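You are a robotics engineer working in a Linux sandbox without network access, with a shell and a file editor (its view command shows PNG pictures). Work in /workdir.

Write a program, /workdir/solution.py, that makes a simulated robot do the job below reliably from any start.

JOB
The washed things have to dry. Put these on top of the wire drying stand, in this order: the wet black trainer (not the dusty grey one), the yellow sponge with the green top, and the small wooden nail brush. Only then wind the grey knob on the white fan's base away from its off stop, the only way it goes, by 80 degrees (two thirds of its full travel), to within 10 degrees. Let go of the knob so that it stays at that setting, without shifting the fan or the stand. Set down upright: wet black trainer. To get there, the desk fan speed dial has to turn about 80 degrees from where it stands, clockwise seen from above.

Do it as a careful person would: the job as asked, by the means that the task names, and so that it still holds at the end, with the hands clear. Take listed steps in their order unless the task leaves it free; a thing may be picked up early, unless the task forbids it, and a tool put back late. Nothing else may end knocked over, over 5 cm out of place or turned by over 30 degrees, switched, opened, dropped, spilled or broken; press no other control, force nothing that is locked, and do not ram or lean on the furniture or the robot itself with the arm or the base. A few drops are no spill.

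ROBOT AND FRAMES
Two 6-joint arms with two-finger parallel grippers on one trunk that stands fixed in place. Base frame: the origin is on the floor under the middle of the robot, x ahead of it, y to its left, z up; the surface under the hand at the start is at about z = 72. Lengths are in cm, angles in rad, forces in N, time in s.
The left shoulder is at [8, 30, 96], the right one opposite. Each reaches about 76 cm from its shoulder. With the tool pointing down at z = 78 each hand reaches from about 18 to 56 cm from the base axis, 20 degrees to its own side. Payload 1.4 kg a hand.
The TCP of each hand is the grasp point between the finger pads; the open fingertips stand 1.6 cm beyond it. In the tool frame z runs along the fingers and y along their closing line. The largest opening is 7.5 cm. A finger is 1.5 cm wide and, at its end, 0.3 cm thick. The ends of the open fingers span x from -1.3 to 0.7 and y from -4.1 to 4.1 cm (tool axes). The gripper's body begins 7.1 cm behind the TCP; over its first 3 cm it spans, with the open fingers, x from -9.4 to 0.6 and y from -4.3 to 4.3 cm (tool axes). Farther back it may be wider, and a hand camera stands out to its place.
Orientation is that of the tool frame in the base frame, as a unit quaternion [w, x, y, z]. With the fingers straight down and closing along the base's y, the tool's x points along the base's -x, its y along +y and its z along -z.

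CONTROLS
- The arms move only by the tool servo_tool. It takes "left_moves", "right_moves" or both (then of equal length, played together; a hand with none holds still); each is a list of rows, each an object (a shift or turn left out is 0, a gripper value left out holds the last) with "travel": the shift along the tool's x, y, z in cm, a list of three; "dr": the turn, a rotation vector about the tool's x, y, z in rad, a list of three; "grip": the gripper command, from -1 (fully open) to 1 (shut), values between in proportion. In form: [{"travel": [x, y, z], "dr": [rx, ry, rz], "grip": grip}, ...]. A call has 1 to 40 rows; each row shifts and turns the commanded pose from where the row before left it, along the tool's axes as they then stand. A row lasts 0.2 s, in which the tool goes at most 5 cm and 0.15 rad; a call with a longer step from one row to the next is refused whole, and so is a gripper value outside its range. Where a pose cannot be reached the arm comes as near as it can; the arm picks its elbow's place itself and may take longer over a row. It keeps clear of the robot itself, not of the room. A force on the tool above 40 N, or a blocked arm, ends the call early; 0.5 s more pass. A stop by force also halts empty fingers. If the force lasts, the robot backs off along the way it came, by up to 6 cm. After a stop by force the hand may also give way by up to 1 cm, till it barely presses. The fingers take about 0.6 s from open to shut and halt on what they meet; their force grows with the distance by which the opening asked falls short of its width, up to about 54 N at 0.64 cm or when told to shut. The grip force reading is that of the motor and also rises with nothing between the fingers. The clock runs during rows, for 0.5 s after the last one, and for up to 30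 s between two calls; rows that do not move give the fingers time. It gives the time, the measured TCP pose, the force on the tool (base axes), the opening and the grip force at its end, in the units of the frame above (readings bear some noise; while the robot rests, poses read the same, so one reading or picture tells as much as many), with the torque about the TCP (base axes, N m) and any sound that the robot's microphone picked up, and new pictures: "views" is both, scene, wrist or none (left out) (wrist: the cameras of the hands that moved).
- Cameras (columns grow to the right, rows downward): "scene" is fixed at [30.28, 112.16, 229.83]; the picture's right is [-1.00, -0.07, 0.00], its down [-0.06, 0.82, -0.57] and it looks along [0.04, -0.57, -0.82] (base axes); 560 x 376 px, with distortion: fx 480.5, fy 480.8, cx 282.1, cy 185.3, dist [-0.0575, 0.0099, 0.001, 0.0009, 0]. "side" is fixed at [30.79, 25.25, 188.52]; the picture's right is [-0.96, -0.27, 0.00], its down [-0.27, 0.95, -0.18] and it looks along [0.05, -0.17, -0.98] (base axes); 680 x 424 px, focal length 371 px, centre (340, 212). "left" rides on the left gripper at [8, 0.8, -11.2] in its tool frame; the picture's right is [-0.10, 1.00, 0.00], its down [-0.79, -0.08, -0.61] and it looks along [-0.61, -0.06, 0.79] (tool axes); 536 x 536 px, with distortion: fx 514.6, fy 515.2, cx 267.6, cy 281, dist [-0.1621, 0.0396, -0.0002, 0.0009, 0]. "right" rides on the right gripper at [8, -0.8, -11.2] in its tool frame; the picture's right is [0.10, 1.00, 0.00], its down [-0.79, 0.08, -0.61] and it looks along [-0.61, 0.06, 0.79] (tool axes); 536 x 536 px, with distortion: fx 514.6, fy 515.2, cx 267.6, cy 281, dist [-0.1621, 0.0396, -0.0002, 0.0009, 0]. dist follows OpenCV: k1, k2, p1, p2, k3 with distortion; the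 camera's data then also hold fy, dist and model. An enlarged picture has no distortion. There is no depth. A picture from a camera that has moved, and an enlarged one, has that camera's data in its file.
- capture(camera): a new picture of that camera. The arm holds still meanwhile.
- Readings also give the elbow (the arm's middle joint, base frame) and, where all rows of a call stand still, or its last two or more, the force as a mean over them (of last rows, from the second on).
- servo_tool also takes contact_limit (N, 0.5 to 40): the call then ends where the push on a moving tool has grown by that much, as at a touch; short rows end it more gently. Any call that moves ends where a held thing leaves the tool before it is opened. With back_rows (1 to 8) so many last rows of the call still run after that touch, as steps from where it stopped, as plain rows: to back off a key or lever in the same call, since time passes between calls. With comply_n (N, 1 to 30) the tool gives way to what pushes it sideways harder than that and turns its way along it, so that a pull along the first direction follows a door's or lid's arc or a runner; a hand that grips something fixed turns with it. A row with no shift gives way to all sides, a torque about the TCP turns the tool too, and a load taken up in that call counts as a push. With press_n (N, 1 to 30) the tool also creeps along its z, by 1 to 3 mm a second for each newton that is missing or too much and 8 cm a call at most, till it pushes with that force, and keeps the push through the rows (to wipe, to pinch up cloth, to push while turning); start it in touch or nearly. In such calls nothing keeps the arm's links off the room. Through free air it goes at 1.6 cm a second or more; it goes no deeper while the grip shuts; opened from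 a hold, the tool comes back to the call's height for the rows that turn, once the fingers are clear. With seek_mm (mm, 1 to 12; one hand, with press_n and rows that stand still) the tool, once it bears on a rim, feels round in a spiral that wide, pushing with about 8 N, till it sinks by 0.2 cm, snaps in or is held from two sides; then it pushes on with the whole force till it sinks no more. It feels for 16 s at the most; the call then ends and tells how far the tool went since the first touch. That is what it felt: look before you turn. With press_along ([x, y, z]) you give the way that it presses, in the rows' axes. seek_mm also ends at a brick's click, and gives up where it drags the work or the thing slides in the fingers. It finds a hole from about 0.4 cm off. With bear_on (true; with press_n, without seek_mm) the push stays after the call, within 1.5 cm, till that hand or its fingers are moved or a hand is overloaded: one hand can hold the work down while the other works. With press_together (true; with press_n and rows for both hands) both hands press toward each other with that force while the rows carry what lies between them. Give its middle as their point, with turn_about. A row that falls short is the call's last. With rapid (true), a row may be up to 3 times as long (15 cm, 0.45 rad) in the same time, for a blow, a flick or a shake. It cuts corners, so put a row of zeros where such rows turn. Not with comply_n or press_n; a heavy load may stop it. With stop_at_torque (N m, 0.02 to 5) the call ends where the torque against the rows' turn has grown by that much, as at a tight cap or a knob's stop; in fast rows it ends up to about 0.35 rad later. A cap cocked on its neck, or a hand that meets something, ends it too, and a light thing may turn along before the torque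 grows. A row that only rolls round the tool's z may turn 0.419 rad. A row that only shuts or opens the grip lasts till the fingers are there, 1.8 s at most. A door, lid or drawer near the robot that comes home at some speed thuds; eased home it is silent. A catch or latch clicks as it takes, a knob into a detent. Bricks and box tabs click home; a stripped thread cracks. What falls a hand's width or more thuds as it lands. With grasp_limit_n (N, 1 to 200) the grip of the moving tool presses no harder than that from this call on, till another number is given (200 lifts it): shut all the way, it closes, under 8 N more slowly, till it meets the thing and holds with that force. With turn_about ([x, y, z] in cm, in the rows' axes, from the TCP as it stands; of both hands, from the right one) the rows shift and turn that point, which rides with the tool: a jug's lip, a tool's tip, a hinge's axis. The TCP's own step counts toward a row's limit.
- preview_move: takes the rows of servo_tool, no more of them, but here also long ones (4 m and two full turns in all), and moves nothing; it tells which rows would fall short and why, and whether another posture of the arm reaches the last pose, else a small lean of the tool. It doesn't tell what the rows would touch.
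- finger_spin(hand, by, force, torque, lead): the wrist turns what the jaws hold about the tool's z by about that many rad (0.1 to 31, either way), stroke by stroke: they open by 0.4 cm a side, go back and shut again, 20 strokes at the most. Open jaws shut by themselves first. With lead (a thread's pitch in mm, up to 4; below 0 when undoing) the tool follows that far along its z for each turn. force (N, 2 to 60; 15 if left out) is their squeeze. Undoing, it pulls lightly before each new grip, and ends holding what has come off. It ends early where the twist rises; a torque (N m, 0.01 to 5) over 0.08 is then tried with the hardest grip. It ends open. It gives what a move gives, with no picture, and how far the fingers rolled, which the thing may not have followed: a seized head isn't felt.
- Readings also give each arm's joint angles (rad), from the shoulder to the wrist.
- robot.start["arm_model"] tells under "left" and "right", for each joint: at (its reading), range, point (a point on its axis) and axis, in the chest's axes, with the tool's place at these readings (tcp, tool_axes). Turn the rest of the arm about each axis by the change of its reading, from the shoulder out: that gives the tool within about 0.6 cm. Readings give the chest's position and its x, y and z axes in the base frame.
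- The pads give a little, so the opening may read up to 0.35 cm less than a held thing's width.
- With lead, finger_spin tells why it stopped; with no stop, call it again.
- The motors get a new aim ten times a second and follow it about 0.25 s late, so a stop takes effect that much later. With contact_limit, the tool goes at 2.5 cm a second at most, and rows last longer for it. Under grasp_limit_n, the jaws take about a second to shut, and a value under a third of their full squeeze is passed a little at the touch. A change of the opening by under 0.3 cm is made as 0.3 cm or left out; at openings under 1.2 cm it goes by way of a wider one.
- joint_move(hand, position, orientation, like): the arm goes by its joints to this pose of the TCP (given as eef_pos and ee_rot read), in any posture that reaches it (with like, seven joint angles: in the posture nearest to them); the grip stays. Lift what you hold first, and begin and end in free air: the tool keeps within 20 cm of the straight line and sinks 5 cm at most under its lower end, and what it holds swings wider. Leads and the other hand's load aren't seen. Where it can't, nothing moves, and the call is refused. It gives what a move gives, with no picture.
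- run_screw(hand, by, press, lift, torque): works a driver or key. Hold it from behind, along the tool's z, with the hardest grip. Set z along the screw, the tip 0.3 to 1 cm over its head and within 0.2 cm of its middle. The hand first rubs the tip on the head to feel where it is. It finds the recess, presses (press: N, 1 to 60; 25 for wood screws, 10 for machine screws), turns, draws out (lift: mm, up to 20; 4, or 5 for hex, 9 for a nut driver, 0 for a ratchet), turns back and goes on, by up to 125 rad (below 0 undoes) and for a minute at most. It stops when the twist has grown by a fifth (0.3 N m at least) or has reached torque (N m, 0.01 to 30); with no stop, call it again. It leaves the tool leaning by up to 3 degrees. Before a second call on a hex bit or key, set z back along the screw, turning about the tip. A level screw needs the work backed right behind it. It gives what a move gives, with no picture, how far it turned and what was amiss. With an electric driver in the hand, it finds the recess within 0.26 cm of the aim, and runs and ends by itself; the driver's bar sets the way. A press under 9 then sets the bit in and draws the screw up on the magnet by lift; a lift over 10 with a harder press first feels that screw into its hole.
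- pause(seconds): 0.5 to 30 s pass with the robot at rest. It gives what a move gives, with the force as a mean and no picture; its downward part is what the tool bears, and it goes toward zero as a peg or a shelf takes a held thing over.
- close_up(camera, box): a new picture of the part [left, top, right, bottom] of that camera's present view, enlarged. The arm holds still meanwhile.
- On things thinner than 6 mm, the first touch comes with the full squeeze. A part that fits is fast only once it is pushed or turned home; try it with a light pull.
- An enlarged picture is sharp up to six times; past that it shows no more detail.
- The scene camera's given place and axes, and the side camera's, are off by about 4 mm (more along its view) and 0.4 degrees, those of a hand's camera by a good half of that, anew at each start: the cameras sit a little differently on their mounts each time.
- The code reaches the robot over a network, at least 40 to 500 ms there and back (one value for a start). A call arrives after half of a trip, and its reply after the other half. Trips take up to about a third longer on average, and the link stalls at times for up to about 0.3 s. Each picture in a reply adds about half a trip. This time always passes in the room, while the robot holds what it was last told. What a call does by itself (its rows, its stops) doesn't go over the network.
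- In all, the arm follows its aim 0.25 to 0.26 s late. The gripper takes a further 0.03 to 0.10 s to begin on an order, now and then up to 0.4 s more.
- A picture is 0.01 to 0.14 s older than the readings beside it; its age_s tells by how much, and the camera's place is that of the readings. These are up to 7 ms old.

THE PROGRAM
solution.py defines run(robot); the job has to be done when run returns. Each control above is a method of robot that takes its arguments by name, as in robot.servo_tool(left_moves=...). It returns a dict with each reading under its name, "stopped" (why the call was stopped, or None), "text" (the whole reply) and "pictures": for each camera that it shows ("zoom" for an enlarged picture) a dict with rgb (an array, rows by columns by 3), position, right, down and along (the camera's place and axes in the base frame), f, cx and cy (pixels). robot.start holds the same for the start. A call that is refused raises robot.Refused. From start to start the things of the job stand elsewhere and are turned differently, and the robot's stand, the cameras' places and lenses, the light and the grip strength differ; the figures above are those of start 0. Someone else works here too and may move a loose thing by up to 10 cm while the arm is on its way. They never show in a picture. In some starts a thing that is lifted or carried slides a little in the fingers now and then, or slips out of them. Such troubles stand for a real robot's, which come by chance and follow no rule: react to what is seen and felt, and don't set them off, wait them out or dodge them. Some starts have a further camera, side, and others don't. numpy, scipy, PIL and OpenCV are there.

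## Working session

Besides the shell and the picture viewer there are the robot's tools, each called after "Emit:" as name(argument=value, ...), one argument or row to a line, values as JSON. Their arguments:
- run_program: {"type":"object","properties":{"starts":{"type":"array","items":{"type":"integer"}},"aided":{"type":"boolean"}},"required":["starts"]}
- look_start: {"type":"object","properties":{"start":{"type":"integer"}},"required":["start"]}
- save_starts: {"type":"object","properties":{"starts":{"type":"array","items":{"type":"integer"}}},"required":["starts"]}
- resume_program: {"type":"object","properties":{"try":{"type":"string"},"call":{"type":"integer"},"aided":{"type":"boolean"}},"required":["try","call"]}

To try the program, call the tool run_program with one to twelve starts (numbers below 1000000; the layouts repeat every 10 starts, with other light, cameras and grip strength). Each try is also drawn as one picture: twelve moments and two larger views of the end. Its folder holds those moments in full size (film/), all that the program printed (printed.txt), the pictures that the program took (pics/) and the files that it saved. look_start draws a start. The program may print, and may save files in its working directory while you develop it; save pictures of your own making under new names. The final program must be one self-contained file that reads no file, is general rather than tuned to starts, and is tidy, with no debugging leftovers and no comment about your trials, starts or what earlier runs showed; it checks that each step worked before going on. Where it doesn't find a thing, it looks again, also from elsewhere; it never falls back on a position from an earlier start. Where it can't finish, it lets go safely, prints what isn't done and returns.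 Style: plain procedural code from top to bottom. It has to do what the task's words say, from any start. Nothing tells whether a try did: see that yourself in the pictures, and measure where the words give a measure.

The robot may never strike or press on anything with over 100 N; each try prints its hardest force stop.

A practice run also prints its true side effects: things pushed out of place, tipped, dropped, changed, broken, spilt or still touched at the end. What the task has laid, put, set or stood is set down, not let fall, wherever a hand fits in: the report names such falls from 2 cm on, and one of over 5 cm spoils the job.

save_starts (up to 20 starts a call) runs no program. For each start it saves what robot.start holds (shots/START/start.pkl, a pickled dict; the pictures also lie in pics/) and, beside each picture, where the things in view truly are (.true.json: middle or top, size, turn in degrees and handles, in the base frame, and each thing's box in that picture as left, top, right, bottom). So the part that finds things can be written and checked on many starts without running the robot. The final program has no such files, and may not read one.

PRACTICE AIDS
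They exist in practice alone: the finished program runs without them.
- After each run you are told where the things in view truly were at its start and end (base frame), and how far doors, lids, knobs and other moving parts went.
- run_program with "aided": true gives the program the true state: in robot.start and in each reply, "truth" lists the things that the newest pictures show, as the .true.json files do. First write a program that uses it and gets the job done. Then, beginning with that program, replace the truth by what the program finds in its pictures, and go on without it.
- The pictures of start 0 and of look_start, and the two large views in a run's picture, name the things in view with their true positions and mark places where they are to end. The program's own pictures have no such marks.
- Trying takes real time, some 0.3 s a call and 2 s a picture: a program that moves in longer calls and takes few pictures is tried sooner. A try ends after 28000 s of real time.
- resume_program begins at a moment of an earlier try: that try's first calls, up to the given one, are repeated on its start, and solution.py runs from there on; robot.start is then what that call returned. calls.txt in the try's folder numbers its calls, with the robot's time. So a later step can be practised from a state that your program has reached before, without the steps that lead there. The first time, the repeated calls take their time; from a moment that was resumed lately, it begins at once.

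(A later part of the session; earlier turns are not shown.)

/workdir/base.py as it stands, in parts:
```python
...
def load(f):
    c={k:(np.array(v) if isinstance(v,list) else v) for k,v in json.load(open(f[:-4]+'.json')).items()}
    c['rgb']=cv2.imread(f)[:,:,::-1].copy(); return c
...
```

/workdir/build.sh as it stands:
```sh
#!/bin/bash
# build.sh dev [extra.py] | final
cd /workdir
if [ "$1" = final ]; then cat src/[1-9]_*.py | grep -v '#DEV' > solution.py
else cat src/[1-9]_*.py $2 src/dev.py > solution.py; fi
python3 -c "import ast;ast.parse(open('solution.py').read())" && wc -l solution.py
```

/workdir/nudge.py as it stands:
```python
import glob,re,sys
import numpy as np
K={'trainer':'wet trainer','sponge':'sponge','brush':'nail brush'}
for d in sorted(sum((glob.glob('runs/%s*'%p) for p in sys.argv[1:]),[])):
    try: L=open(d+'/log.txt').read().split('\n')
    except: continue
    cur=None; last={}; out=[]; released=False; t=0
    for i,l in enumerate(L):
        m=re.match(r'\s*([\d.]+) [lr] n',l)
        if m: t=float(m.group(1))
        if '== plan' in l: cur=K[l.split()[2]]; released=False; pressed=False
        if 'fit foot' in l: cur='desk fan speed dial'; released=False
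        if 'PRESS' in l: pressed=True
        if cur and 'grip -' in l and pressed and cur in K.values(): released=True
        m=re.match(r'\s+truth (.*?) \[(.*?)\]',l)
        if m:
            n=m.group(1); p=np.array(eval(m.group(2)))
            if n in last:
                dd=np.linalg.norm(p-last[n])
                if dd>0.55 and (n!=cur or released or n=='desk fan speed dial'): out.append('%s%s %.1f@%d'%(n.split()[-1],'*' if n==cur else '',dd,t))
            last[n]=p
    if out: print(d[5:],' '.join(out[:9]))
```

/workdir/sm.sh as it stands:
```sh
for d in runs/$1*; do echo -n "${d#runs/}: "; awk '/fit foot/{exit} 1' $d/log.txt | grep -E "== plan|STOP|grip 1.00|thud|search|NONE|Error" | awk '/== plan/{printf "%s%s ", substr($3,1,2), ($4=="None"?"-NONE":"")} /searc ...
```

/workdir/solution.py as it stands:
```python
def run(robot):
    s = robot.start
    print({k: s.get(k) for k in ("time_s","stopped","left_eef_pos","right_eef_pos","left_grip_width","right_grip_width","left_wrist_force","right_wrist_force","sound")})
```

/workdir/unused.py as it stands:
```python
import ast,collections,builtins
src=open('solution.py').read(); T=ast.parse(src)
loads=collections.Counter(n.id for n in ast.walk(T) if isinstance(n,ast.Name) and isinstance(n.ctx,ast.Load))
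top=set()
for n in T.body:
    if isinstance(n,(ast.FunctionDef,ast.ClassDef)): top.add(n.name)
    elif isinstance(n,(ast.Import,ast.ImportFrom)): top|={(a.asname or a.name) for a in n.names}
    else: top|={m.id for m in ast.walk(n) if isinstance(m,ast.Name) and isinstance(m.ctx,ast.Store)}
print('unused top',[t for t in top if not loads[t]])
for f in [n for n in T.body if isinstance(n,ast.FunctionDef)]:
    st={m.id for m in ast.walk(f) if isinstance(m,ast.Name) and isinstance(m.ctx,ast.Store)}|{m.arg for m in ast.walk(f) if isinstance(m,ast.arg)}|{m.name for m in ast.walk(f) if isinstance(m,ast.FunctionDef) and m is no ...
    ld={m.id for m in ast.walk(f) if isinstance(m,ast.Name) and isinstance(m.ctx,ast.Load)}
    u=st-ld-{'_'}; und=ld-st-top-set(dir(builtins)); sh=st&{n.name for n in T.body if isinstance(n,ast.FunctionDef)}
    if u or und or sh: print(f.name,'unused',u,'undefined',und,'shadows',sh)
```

```bash
cd /workdir; ./build.sh dev; grep -n "4.4)" solution.py
```

```text
1623 solution.py
1186:        reach(world, hand, [backed(at, 4.4)], 0.8, slack=0.5)
```

Emit:
run_program(
  starts=[290,292,293,297,302,303,307,312,294,295,296,299],
  aided=true,
)

```text
start 290: the program ran to its end; ended at 329 s after 182 calls; force stops 0; side effects: none; picture: runs/102_start290/film.png
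truly, at the start (base frame, cm): wet trainer middle [39.6, 39.9, 77.5], turned -78.0 degrees; wire drying stand top [57.4, 5.8, 84.8], turned -154.0 degrees; sponge middle [38.1, -32.7, 73.6]; nail brush middle [31.5, 12.0, 73.7], turned 63.0 degrees; desk fan speed dial middle [61.3, -28.2, 76.7], turned to 0.0 degrees (shut 0.0, open 120.0); desk fan vanes middle [63.5, -30.0, 98.5], turned to -0.6 degrees (shut 0.0, open 180.0); desk fan middle [66.7, -32.6, 91.9], turned -129.0 degrees; wire drying stand middle [57.4, 5.8, 78.4], turned -154.0 degrees
truly, at the end (base frame, cm): wet trainer middle [60.1, 8.8, 90.3], turned -35.0 degrees; wire drying stand top [57.4, 5.8, 84.8], turned -153.0 degrees; sponge middle [54.2, -2.6, 86.4]; nail brush middle [46.4, 6.0, 86.5], turned -31.0 degrees; desk fan speed dial middle [61.3, -28.2, 76.7], turned to 81.7 degrees (shut 0.0, open 120.0); desk fan vanes middle [63.5, -30.0, 98.5], turned to 203201.3 degrees (shut 0.0, open 180.0)
truly, parts that move: desk fan speed dial turns from 0 (shut) to 120 (open) degrees: 0 at the start, 0 to 81.7 on the way, 81.7 at the end; desk fan vanes turns from 0 (shut) to 180 (open) degrees: -0.6 at the start, -0.6 to 203201 on the way, 203201 at the end
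Done: trainer, sponge and brush are on the stand, and the knob is set.

start 292: the program ran to its end; ended at 291 s after 158 calls; force stops 0; side effects: none; picture: runs/102_start292/film.png
truly, at the start (base frame, cm): wet trainer middle [42.0, 41.7, 77.5], turned -95.0 degrees; wire drying stand top [60.4, 4.9, 84.8], turned -96.0 degrees; sponge middle [46.3, -22.0, 73.6]; nail brush middle [35.2, 1.8, 73.7], turned 12.0 degrees; desk fan speed dial middle [66.3, -28.2, 76.7], turned to 0.0 degrees (shut 0.0, open 120.0); desk fan vanes middle [68.5, -30.0, 98.5], turned to -0.6 degrees (shut 0.0, open 180.0); desk fan middle [71.7, -32.6, 91.9], turned -129.0 degrees; wire drying stand middle [60.4, 4.9, 78.4], turned -96.0 degrees
truly, at the end (base frame, cm): wet trainer middle [60.4, 14.6, 90.3], turned -22.0 degrees; wire drying stand top [60.4, 4.9, 84.8], turned -96.0 degrees; sponge middle [57.6, -4.0, 86.4]; nail brush middle [54.3, 4.6, 86.5], turned -44.0 degrees; desk fan speed dial middle [66.3, -28.2, 76.7], turned to 78.9 degrees (shut 0.0, open 120.0)
truly, parts that move: desk fan speed dial turns from 0 (shut) to 120 (open) degrees: 0 at the start, 0 to 78.9 on the way, 78.9 at the end; desk fan vanes turns from 0 (shut) to 180 (open) degrees: -0.6 at the start, -0.6 to 66446.7 on the way, 66446.7 at the end
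Done: trainer, sponge and brush are on the stand, and the knob is set.

start 293: the program ran to its end; ended at 286 s after 149 calls; force stops 0; side effects: none; picture: runs/102_start293/film.png
truly, at the start (base frame, cm): wet trainer middle [49.3, 30.1, 77.5], turned 180.0 degrees; wire drying stand top [58.8, 0.8, 84.8], turned -180.0 degrees; sponge middle [33.5, -22.6, 73.6]; nail brush middle [28.6, 0.5, 73.7], turned 42.0 degrees; desk fan speed dial middle [61.3, -28.2, 76.7], turned to 0.0 degrees (shut 0.0, open 120.0); desk fan vanes middle [63.5, -30.0, 98.5], turned to -0.6 degrees (shut 0.0, open 180.0); desk fan middle [66.7, -32.6, 91.9], turned -129.0 degrees; wire drying stand middle [58.8, 0.8, 78.4], turned -180.0 degrees
truly, at the end (base frame, cm): wet trainer middle [53.9, 8.5, 90.3], turned 180.0 degrees; wire drying stand top [58.8, 0.8, 84.8], turned -180.0 degrees; sponge middle [63.1, -5.1, 86.4]; nail brush middle [48.3, -5.9, 86.5], turned 60.0 degrees; desk fan speed dial middle [61.3, -28.2, 76.7], turned to 78.5 degrees (shut 0.0, open 120.0); desk fan vanes middle [63.5, -30.0, 98.5], turned to 88437.1 degrees (shut 0.0, open 180.0)
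truly, parts that move: desk fan speed dial turns from 0 (shut) to 120 (open) degrees: 0 at the start, 0 to 78.5 on the way, 78.5 at the end; desk fan vanes turns from 0 (shut) to 180 (open) degrees: -0.6 at the start, -0.6 to 88437.1 on the way, 88437.1 at the end
Done: trainer, sponge and brush are on the stand, and the knob is set.

start 297: the program ran to its end; ended at 282 s after 142 calls; force stops 0; side effects: none; picture: runs/102_start297/film.png
truly, at the start (base frame, cm): wet trainer middle [43.2, 36.4, 77.5], turned 170.0 degrees; wire drying stand top [58.0, 5.5, 84.8], turned 83.0 degrees; sponge middle [44.2, -23.5, 73.6]; nail brush middle [36.4, 16.0, 73.7], turned 152.0 degrees; desk fan speed dial middle [66.3, -28.2, 76.7], turned to 0.0 degrees (shut 0.0, open 120.0); desk fan vanes middle [68.5, -30.0, 98.5], turned to -0.6 degrees (shut 0.0, open 180.0); wire drying stand middle [58.0, 5.5, 78.4], turned 83.0 degrees; desk fan middle [71.7, -32.6, 91.9], turned -129.0 degrees
truly, at the end (base frame, cm): wet trainer middle [55.3, 13.4, 90.3], turned 150.0 degrees; wire drying stand top [58.0, 5.5, 84.8], turned 83.0 degrees; sponge middle [62.8, -2.7, 86.4]; nail brush middle [52.0, 3.0, 86.5], turned -166.0 degrees; desk fan speed dial middle [66.3, -28.1, 76.7], turned to 78.5 degrees (shut 0.0, open 120.0)
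truly, parts that move: desk fan speed dial turns from 0 (shut) to 120 (open) degrees: 0 at the start, 0 to 78.5 on the way, 78.5 at the end; desk fan vanes turns from 0 (shut) to 180 (open) degrees: -0.6 at the start, -0.6 to 68921.5 on the way, 68921.5 at the end
Done: trainer, sponge and brush are on the stand, and the knob is set.

start 302: the program ran to its end; ended at 285 s after 156 calls; force stops 0; side effects: none; picture: runs/102_start302/film.png
truly, at the start (base frame, cm): wet trainer middle [42.0, 41.7, 77.5], turned -95.0 degrees; wire drying stand top [60.4, 4.9, 84.8], turned -96.0 degrees; sponge middle [46.3, -22.0, 73.6]; nail brush middle [35.2, 1.8, 73.7], turned 12.0 degrees; desk fan speed dial middle [66.3, -28.2, 76.7], turned to 0.0 degrees (shut 0.0, open 120.0); desk fan vanes middle [68.5, -30.0, 98.5], turned to -0.6 degrees (shut 0.0, open 180.0); desk fan middle [71.7, -32.6, 91.9], turned -129.0 degrees; wire drying stand middle [60.4, 4.9, 78.4], turned -96.0 degrees
truly, at the end (base frame, cm): wet trainer middle [59.9, 11.9, 90.3], turned -44.0 degrees; wire drying stand top [60.4, 4.9, 84.8], turned -96.0 degrees; sponge middle [64.8, -4.0, 86.4]; nail brush middle [53.3, -2.9, 86.5], turned 28.0 degrees; desk fan speed dial middle [66.3, -28.1, 76.7], turned to 78.5 degrees (shut 0.0, open 120.0)
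truly, parts that move: desk fan speed dial turns from 0 (shut) to 120 (open) degrees: 0 at the start, 0 to 78.5 on the way, 78.5 at the end; desk fan vanes turns from 0 (shut) to 180 (open) degrees: -0.6 at the start, -0.6 to 66876 on the way, 66876 at the end
Done: trainer, sponge and brush are on the stand, and the knob is set.

start 303: the program ran to its end; ended at 297 s after 152 calls; force stops 0; side effects: none; picture: runs/102_start303/film.png
truly, at the start (base frame, cm): wet trainer middle [49.3, 30.1, 77.5], turned 180.0 degrees; wire drying stand top [58.8, 0.8, 84.8], turned -180.0 degrees; sponge middle [33.5, -22.6, 73.6]; nail brush middle [28.6, 0.5, 73.7], turned 42.0 degrees; desk fan speed dial middle [61.3, -28.2, 76.7], turned to 0.0 degrees (shut 0.0, open 120.0); desk fan vanes middle [63.5, -30.0, 98.5], turned to -0.6 degrees (shut 0.0, open 180.0); desk fan middle [66.7, -32.6, 91.9], turned -129.0 degrees; wire drying stand middle [58.8, 0.8, 78.4], turned -180.0 degrees
truly, at the end (base frame, cm): wet trainer middle [53.3, 7.2, 90.3], turned 155.0 degrees; wire drying stand top [58.8, 0.8, 84.8], turned -180.0 degrees; sponge middle [50.5, -3.5, 86.4]; nail brush middle [58.6, -6.9, 86.5], turned 41.0 degrees; desk fan speed dial middle [61.3, -28.2, 76.7], turned to 79.6 degrees (shut 0.0, open 120.0); desk fan vanes middle [63.5, -30.0, 98.5], turned to 92904.7 degrees (shut 0.0, open 180.0)
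truly, parts that move: desk fan speed dial turns from 0 (shut) to 120 (open) degrees: 0 at the start, 0 to 79.6 on the way, 79.6 at the end; desk fan vanes turns from 0 (shut) to 180 (open) degrees: -0.6 at the start, -0.6 to 92904.7 on the way, 92904.7 at the end
Done: trainer, sponge and brush are on the stand, and the knob is set.

start 307: the program ran to its end; ended at 376 s after 178 calls; force stops 0; side effects: none; picture: runs/102_start307/film.png
truly, at the start (base frame, cm): wet trainer middle [43.2, 36.4, 77.5], turned 170.0 degrees; wire drying stand top [58.0, 5.5, 84.8], turned 83.0 degrees; sponge middle [44.2, -23.5, 73.6]; nail brush middle [36.4, 16.0, 73.7], turned 152.0 degrees; desk fan speed dial middle [66.3, -28.2, 76.7], turned to 0.0 degrees (shut 0.0, open 120.0); desk fan vanes middle [68.5, -30.0, 98.5], turned to -0.6 degrees (shut 0.0, open 180.0); wire drying stand middle [58.0, 5.5, 78.4], turned 83.0 degrees; desk fan middle [71.7, -32.6, 91.9], turned -129.0 degrees
truly, at the end (base frame, cm): wet trainer middle [57.0, 17.3, 90.3], turned 152.0 degrees; wire drying stand top [58.0, 5.5, 84.8], turned 83.0 degrees; sponge middle [56.2, -3.1, 86.4]; nail brush middle [51.8, 7.4, 86.5], turned 126.0 degrees; desk fan speed dial middle [66.3, -28.1, 76.7], turned to 78.8 degrees (shut 0.0, open 120.0)
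truly, parts that move: desk fan speed dial turns from 0 (shut) to 120 (open) degrees: 0 at the start, 0 to 78.8 on the way, 78.8 at the end; desk fan vanes turns from 0 (shut) to 180 (open) degrees: -0.6 at the start, -0.6 to 74299.8 on the way, 74299.8 at the end
Done: trainer, sponge and brush are on the stand, and the knob is set.

start 312: the program ran to its end; ended at 284 s after 155 calls; force stops 0; side effects: none; picture: runs/102_start312/film.png
truly, at the start (base frame, cm): wet trainer middle [42.0, 41.7, 77.5], turned -95.0 degrees; wire drying stand top [60.4, 4.9, 84.8], turned -96.0 degrees; sponge middle [46.3, -22.0, 73.6]; nail brush middle [35.2, 1.8, 73.7], turned 12.0 degrees; desk fan speed dial middle [66.3, -28.2, 76.7], turned to 0.0 degrees (shut 0.0, open 120.0); desk fan vanes middle [68.5, -30.0, 98.5], turned to -0.6 degrees (shut 0.0, open 180.0); desk fan middle [71.7, -32.6, 91.9], turned -129.0 degrees; wire drying stand middle [60.4, 4.9, 78.4], turned -96.0 degrees
truly, at the end (base frame, cm): wet trainer middle [58.9, 9.1, 90.3], turned -45.0 degrees; wire drying stand top [60.4, 4.9, 84.8], turned -96.0 degrees; sponge middle [51.8, -3.3, 86.4]; nail brush middle [61.6, -5.5, 86.5], turned 32.0 degrees; desk fan speed dial middle [66.3, -28.1, 76.7], turned to 77.9 degrees (shut 0.0, open 120.0)
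truly, parts that move: desk fan speed dial turns from 0 (shut) to 120 (open) degrees: 0 at the start, 0 to 78 on the way, 77.9 at the end; desk fan vanes turns from 0 (shut) to 180 (open) degrees: -0.6 at the start, -0.6 to 64982 on the way, 64982 at the end
Done: trainer, sponge and brush are on the stand, and the knob is set.

start 294: the program ran to its end; ended at 322 s after 146 calls; force stops 0; side effects: none; picture: runs/102_start294/film.png
truly, at the start (base frame, cm): wet trainer middle [32.7, 36.1, 77.5], turned 26.0 degrees; wire drying stand top [53.4, -0.4, 84.8], turned 166.0 degrees; sponge middle [29.0, -14.1, 73.6]; nail brush middle [27.9, 9.2, 73.7], turned -127.0 degrees; desk fan speed dial middle [56.3, -33.2, 76.7], turned to 0.0 degrees (shut 0.0, open 120.0); desk fan vanes middle [58.5, -35.0, 98.5], turned to -0.6 degrees (shut 0.0, open 180.0); desk fan middle [61.7, -37.6, 91.9], turned -129.0 degrees; wire drying stand middle [53.4, -0.4, 78.4], turned 166.0 degrees; desk fan cord middle [76.3, -47.8, 73.2]
truly, at the end (base frame, cm): wet trainer middle [43.8, 4.0, 90.3], turned -98.0 degrees; wire drying stand top [53.4, -0.4, 84.8], turned 166.0 degrees; sponge middle [59.0, 0.7, 86.4]; nail brush middle [50.8, -9.1, 86.5], turned 176.0 degrees; desk fan speed dial middle [56.3, -33.1, 76.7], turned to 79.8 degrees (shut 0.0, open 120.0); desk fan vanes middle [58.5, -34.9, 98.5], turned to 112335.9 degrees (shut 0.0, open 180.0); desk fan middle [61.7, -37.6, 91.9], turned -129.0 degrees
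truly, parts that move: desk fan speed dial turns from 0 (shut) to 120 (open) degrees: 0 at the start, 0 to 79.8 on the way, 79.8 at the end; desk fan vanes turns from 0 (shut) to 180 (open) degrees: -0.6 at the start, -0.6 to 112336 on the way, 112336 at the end
Done: trainer, sponge and brush are on the stand, and the knob is set.

start 295: the program ran to its end; ended at 272 s after 146 calls; force stops 0; side effects: none; picture: runs/102_start295/film.png
truly, at the start (base frame, cm): wet trainer middle [51.5, 33.1, 77.5], turned -178.0 degrees; wire drying stand top [53.1, 4.3, 84.8], turned -80.0 degrees; sponge middle [38.5, -26.2, 73.6]; nail brush middle [29.2, 6.0, 73.7], turned 65.0 degrees; desk fan speed dial middle [61.3, -28.2, 76.7], turned to 0.0 degrees (shut 0.0, open 120.0); desk fan vanes middle [63.5, -30.0, 98.5], turned to -0.6 degrees (shut 0.0, open 180.0); desk fan middle [66.7, -32.6, 91.9], turned -129.0 degrees; wire drying stand middle [53.1, 4.3, 78.4], turned -80.0 degrees
truly, at the end (base frame, cm): wet trainer middle [52.0, 9.9, 90.3], turned 172.0 degrees; wire drying stand top [53.1, 4.3, 84.8], turned -80.0 degrees; sponge middle [58.6, -3.4, 86.4]; nail brush middle [46.7, -4.2, 86.5], turned 96.0 degrees; desk fan speed dial middle [61.3, -28.2, 76.7], turned to 79.0 degrees (shut 0.0, open 120.0); desk fan vanes middle [63.5, -30.0, 98.5], turned to 89547.7 degrees (shut 0.0, open 180.0)
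truly, parts that move: desk fan speed dial turns from 0 (shut) to 120 (open) degrees: 0 at the start, 0 to 79 on the way, 79 at the end; desk fan vanes turns from 0 (shut) to 180 (open) degrees: -0.6 at the start, -0.6 to 89547.7 on the way, 89547.7 at the end
Done: trainer, sponge and brush are on the stand, and the knob is set.

start 296: the program ran to its end; ended at 336 s after 151 calls; force stops 0; side effects: none; picture: runs/102_start296/film.png
truly, at the start (base frame, cm): wet trainer middle [53.0, 39.5, 77.5], turned 133.0 degrees; wire drying stand top [49.1, 2.7, 84.8], turned 91.0 degrees; sponge middle [29.5, -24.0, 73.6]; nail brush middle [29.2, 13.4, 73.7], turned -105.0 degrees; desk fan speed dial middle [61.3, -28.2, 76.7], turned to 0.0 degrees (shut 0.0, open 120.0); desk fan vanes middle [63.5, -30.0, 98.5], turned to -0.6 degrees (shut 0.0, open 180.0); desk fan middle [66.7, -32.6, 91.9], turned -129.0 degrees; wire drying stand middle [49.1, 2.7, 78.4], turned 91.0 degrees
truly, at the end (base frame, cm): wet trainer middle [49.1, 10.2, 90.3], turned -153.0 degrees; wire drying stand top [49.1, 2.7, 84.8], turned 91.0 degrees; sponge middle [55.0, -4.2, 86.4]; nail brush middle [42.2, -4.2, 86.5], turned -42.0 degrees; desk fan speed dial middle [61.3, -28.2, 76.7], turned to 78.6 degrees (shut 0.0, open 120.0); desk fan vanes middle [63.5, -30.0, 98.5], turned to 98659.0 degrees (shut 0.0, open 180.0)
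truly, parts that move: desk fan speed dial turns from 0 (shut) to 120 (open) degrees: 0 at the start, 0 to 78.6 on the way, 78.6 at the end; desk fan vanes turns from 0 (shut) to 180 (open) degrees: -0.6 at the start, -0.6 to 98659 on the way, 98659 at the end
Done: trainer, sponge and brush are on the stand, and the knob is set.

start 299: the program ran to its end; ended at 286 s after 157 calls; force stops 0; side effects: none; picture: runs/102_start299/film.png
truly, at the start (base frame, cm): wet trainer middle [46.7, 40.6, 77.5], turned -136.0 degrees; wire drying stand top [51.6, 4.8, 84.8], turned 89.0 degrees; sponge middle [28.9, -14.9, 73.6]; nail brush middle [29.2, 14.9, 73.7], turned 52.0 degrees; desk fan speed dial middle [61.3, -28.2, 76.7], turned to 0.0 degrees (shut 0.0, open 120.0); desk fan vanes middle [63.5, -30.0, 98.5], turned to -0.6 degrees (shut 0.0, open 180.0); desk fan middle [66.7, -32.6, 91.9], turned -129.0 degrees; wire drying stand middle [51.6, 4.8, 78.4], turned 89.0 degrees
truly, at the end (base frame, cm): wet trainer middle [51.7, 13.8, 90.3], turned -166.0 degrees; wire drying stand top [51.6, 4.8, 84.8], turned 89.0 degrees; sponge middle [57.0, -2.2, 86.4]; nail brush middle [44.0, -3.0, 86.5], turned 78.0 degrees; desk fan speed dial middle [61.3, -28.2, 76.7], turned to 78.6 degrees (shut 0.0, open 120.0); desk fan vanes middle [63.5, -30.0, 98.5], turned to 82252.6 degrees (shut 0.0, open 180.0)
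truly, parts that move: desk fan speed dial turns from 0 (shut) to 120 (open) degrees: 0 at the start, 0 to 78.6 on the way, 78.6 at the end; desk fan vanes turns from 0 (shut) to 180 (open) degrees: -0.6 at the start, -0.6 to 82252.6 on the way, 82252.6 at the end
Done: trainer, sponge and brush are on the stand, and the knob is set.
```

```bash
cd /workdir; cp -r src src_v42; bash sm.sh 102; python3 nudge.py 102; for d in runs/102*; do awk '/== plan sponge/{f=1} /== plan brush/{f=0} f' $d/log.txt | awk '/PRESS/{g=1} g && / r n/' | awk -v d=${d#runs/} '/grip -/&&!s{s=1; printf "%s rel %s ->", d,$8; next} s==1&&/grip 1.00/{printf " shut %s w %s\n",$8,$13; s=2} s==1{printf " %s",$6}'; done; grep -E "== plan|search|truth wet" runs/102_start307/log.txt | cut -c1-150 | head -50
```

```text
102_start290: sf.81 ss.79 st.68 ss.73 sb.72 tr (0.89) (0.89) sp (5.27) (0.0) br (3.62) |-0.7/0.0|56.9/59.8|78.9/81.7
102_start292: sf.84 ss.81 st.71 ss.73 sb.66 tr (1.33) (0.77) sp (5.24) (0.08) br (3.58) |-0.9/0.0|78.5/78.9
102_start293: sf.83 ss.91 st.71 ss.77 sb.60 tr (0.97) (0.93) sp (5.32) (0.0) br (3.57) |-2.2/0.0|77.6/78.5
102_start294: sf.92 ss.90 st.61 ss.79 sb.73 tr (0.92) (0.9) sp (5.36) (0.0) br (3.57) |-1.6/0.0|78.1/79.8
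102_start295: sf.86 ss.85 st.81 ss.77 sb.73 tr (0.61) (0.61) sp (5.34) (0.0) br (3.58) |0.3/0.0|77.3/79.0
102_start296: sf.80 ss.83 st.75 ss.56 sb.60 tr (0.97) (0.93) sp (5.28) sp (0.0) br (3.57) br |-1.0/0.0|77.8/78.6
102_start297: sf.76 ss.85 st.66 ss.75 sb.71 tr (0.68) (0.68) sp (5.35) (0.0) br (3.58) |-2.3/0.0|76.0/78.5
102_start299: sf.75 ss.81 st.64 ss.45 sb.71 ss.68 tr (0.9) (0.87) sp (5.58) (0.0) br (3.57) |-0.2/0.0|75.9/78.6
102_start302: sf.84 ss.78 st.64 ss.73 sb.63 tr (0.93) (0.75) sp (5.34) (0.0) br (3.57) |-0.9/0.0|77.7/78.5
102_start303: sf.77 ss.77 st.65 ss.61 sb.62 tr (0.72) (0.72) sp (5.34) (0.0) br (3.57) |0.3/0.0|77.1/79.6
102_start307: sf.78 ss.78 st.57 ss.73 sb.66 tr (0.95) (0.91) sp (5.28) (0.0) br (3.57) LEFT STOP (0.0) LEFT STOP sb.69 sb.96 br (3.57) |-2.4/0.0|77.4/78.8
102_start312: sf.81 ss.65 st.69 ss.70 sb.57 tr (1.25) (0.86) sp (5.05) (0.0) br (3.58) |0.0/0.0|77.5/77.9
102_start290 rel 87.9 -> 91.5 91.8 shut 92.1 w 0.0
102_start292 rel 87.5 -> 90.9 91.1 91.8 shut 92.3 w 0.08
102_start293 rel 87.5 -> 90.8 91.3 91.5 shut 91.7 w 0.0
102_start294 rel 88.2 -> 92.3 shut 91.6 w 0.0
102_start295 rel 87.4 -> 91.5 shut 91.2 w 0.0
102_start296 rel 86.3 -> 89.5 90.0 90.5 shut 91.2 w 0.0
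102_start297 rel 88.3 -> 91.6 91.9 91.9 shut 92.0 w 0.0
102_start299 rel 87.6 -> 90.2 91.3 92.1 shut 92.8 w 0.0
102_start302 rel 86.6 -> 88.7 90.8 shut 90.9 w 0.0
102_start303 rel 87.7 -> 91.7 shut 91.5 w 0.0
102_start307 rel 88.3 -> 91.5 92.2 92.4 shut 92.6 w 0.0
102_start312 rel 87.9 -> 91.5 92.0 shut 92.2 w 0.0
   search fan #1 q 0.78 (array([ 70.7, -32.8,  72. ]), array([0., 0., 1.])) err [-0.3 -0.8  0.  -5.7] tilt None
   search stand #1 q 0.78 (array([58. ,  5.9, 72. ]), array([0., 0., 1.])) err [0.  0.4 0.  0.1] tilt 0
   search trainer #1 q 0.57 (array([42.8, 36.5, 72. ]), array([0., 0., 1.])) err [-0.4  0.1  0.   3. ] tilt 0
   search sponge #1 q 0.73 (array([ 44.3, -23.2,  72. ]), array([0., 0., 1.])) err [ 0.1  0.3  0.  -1. ] tilt None
   search brush #1 q 0.66 (array([36.4, 16.1, 72. ]), array([0., 0., 1.])) err [-0.   0.1  0.   1.9] tilt 0
== plan trainer ('left', '48.4 33.5 77.8 -6.8 -8.0 40.0', '3.6', '->', '61.7 11.5 90.6 -24.8 -8.0 40.0', '3.0')
      truth wet trainer [41.8, 36.9, 80.7] 170.0 3 
      truth wet trainer [42.8, 37.1, 82.4] 170.0 1 
      truth wet trainer [57.0, 17.4, 97.5] 152.0 2 
      truth wet trainer [56.9, 17.3, 96.8] 152.0 2 
      truth wet trainer [57.2, 17.1, 90.6] 152.0 2 
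      truth wet trainer [57.4, 17.1, 90.4] 152.0 1 
      truth wet trainer [57.1, 17.1, 90.5] 152.0 1 
      truth wet trainer [57.0, 17.2, 91.2] 152.0 1 
      truth wet trainer [57.0, 17.3, 90.3] 152.0 0 
== plan sponge ('right', '44.3 -23.2 74.3 -9.4 0.0 35.0', '3.9', '->', '55.4 -2.8 87.1 4.7 0.0 35.0', '14.9')
== plan brush ('left', '35.0 16.8 74.3 -26.1 0.0 28.0', '4.1', '->', '50.6 6.8 87.1 -24.8 0.0 28.0', '14.4')
   search brush #22 q 0.69 (array([35.1, 17.1, 72. ]), array([0., 0., 1.])) err [ 0.1  0.2  0.  -0.7] tilt 0
   search brush #23 q 0.96 (array([35.3, 15.5, 72. ]), array([0., 0., 1.])) err [ 0.3 -1.4  0.   0.2] tilt 0
== plan brush ('left', '35.0 17.2 74.3 -36.7 0.0 28.0', '4.4', '->', '52.1 6.7 87.1 -54.8 0.0 28.0', '14.8')
```

View /workdir/runs/102_start307/film.png

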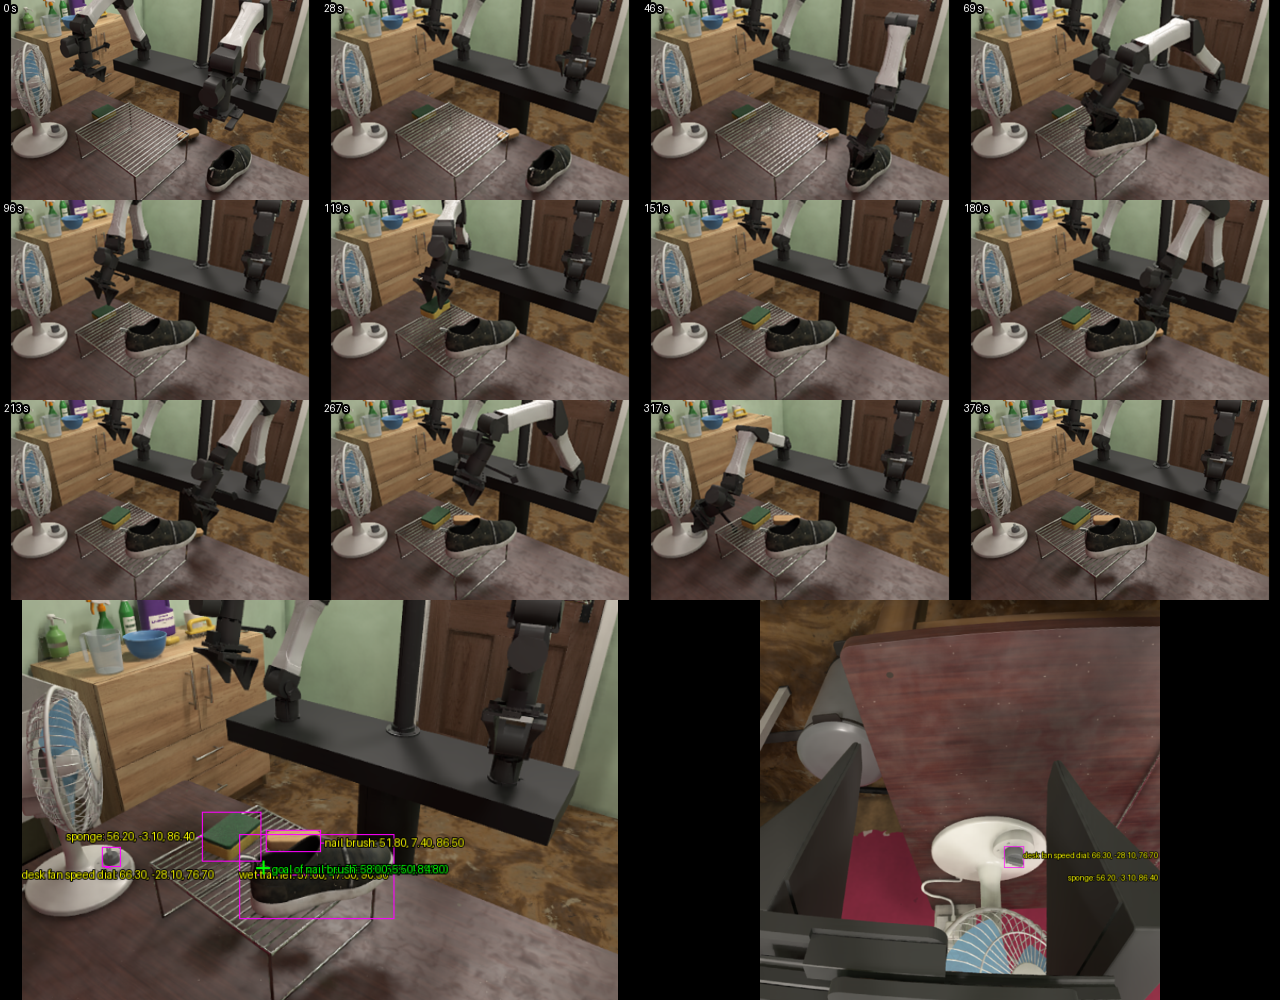

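```bash
cd /workdir; cat > margins.py <<'E'
import glob,re,sys,pickle
import numpy as np
sys.path.insert(0,'.')
import importlib.util
src=''.join(open(f).read() for f in sorted(glob.glob('src/[1-2]_*.py')))
exec(src)
def rot(a): return np.array([[np.cos(a),-np.sin(a)],[np.sin(a),np.cos(a)]])
R=[]
for d in sorted(sum((glob.glob('runs/%s*'%p) for p in sys.argv[1:]),[])):
    try: rec=pickle.load(open(d+'/rec.pkl','rb'))
    except: continue
    T=rec[-1]['T']; s=T['wire drying stand']; t=T['wet trainer']
    if t['centre'][2]<89: continue
    S=rot(s['yaw']*DEG); c=np.array(s['centre'][:2])
    def marg(p): return (STAND_HALF-abs((np.array(p)[...,:2]-c)@S)).min(-1)
    sole=np.vstack([p for col,p in MODELS['trainer'] if col=='white'])[:,:2]
    xs=np.linspace(-11.4,13.2,60); g=np.array([[x,y] for x in xs for y in np.linspace(-4.6,4.7,20)])
    H=ConvexHull(sole).equations; g=g[(g@H[:,:2].T+H[:,2]).max(1)<0]
    w=lambda q: q@rot(t['yaw']*DEG).T+t['centre'][:2]
    r=(d[5:],marg(t['centre']),marg(w(sole)).min(),(marg(w(g))>0).mean(),np.linalg.norm(np.array(t['centre'][:2])-c),marg(T['sponge']['centre']),np.linalg.norm(np.array(T['sponge']['centre'][:2])-c),marg(T['nail brush']['centre']),np.linalg.norm(np.array(T['nail brush']['centre'][:2])-c))
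    R.append(r)
R.sort(key=lambda r:r[1])
for r in R[:14]: print(r[0],' '.join('%.2f'%v for v in r[1:]))
A=np.array([r[1:] for r in R]); print(len(A)); np.set_printoptions(suppress=True,precision=2); print(np.percentile(A,[0,5,25,50,75,95,100],axis=0))
E
python3 margins.py 075 082 095 097 102
```

```text
075_start203 3.50 -3.11 0.77 10.86 7.80 6.34 4.30 12.39
102_start307 3.71 -2.96 0.80 11.84 6.54 8.79 6.41 6.48
075_start208 3.74 -0.53 0.97 9.09 6.41 9.20 8.64 4.24
095_start264 4.02 -0.25 1.00 9.67 6.08 7.84 5.19 11.19
082_start234 4.77 0.11 1.00 10.60 7.20 9.62 4.97 7.84
075_start204 4.82 -0.92 0.99 10.73 7.11 9.69 5.86 6.96
102_start294 4.92 -0.54 1.00 10.56 10.13 5.71 3.73 9.08
102_start293 5.10 -2.80 0.93 9.13 6.90 7.30 4.80 12.46
082_start233 5.20 -2.80 0.83 9.62 6.40 10.06 4.40 8.53
082_start248 5.44 0.42 1.00 7.43 8.35 7.85 7.39 9.32
102_start292 5.65 0.01 1.00 9.70 6.16 9.33 6.76 6.11
095_start262 5.75 -0.30 1.00 9.55 6.26 9.23 7.36 5.51
082_start232 5.83 -0.47 1.00 9.48 6.69 8.92 6.57 6.53
075_start207 5.84 -3.71 0.89 10.04 7.99 8.16 6.18 6.89
50
[[ 3.5  -3.77  0.77  3.61  5.03  5.71 -1.42  4.24]
 [ 3.87 -3.31  0.85  3.97  5.39  6.67  4.16  5.44]
 [ 5.83 -0.98  0.97  6.25  6.42  8.43  5.12  6.9 ]
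 [ 6.97 -0.18  1.    7.87  6.88  9.01  5.83  9.24]
 [ 8.76  0.42  1.    9.37  7.43  9.55  6.53 10.57]
 [11.33  1.37  1.   10.68  8.21 10.7   7.43 12.38]
 [11.75  1.85  1.   11.84 10.13 11.88  8.64 18.07]]
```

```bash
cd /workdir; ./build.sh final; python3 unused.py; awk 'length>100' solution.py; grep -n -E "DEV|truth|open\(|pickle" solution.py; cp solution.py v/final_v42.py; diff v/final_v41.py solution.py
```

```text
1541 solution.py
unused top ['run', '_']
1182c1182
<         move(world, hand, [backed(at, 4.4)], 0.8)
---
>         reach(world, hand, [backed(at, 4.4)], 0.8, slack=0.5)
```

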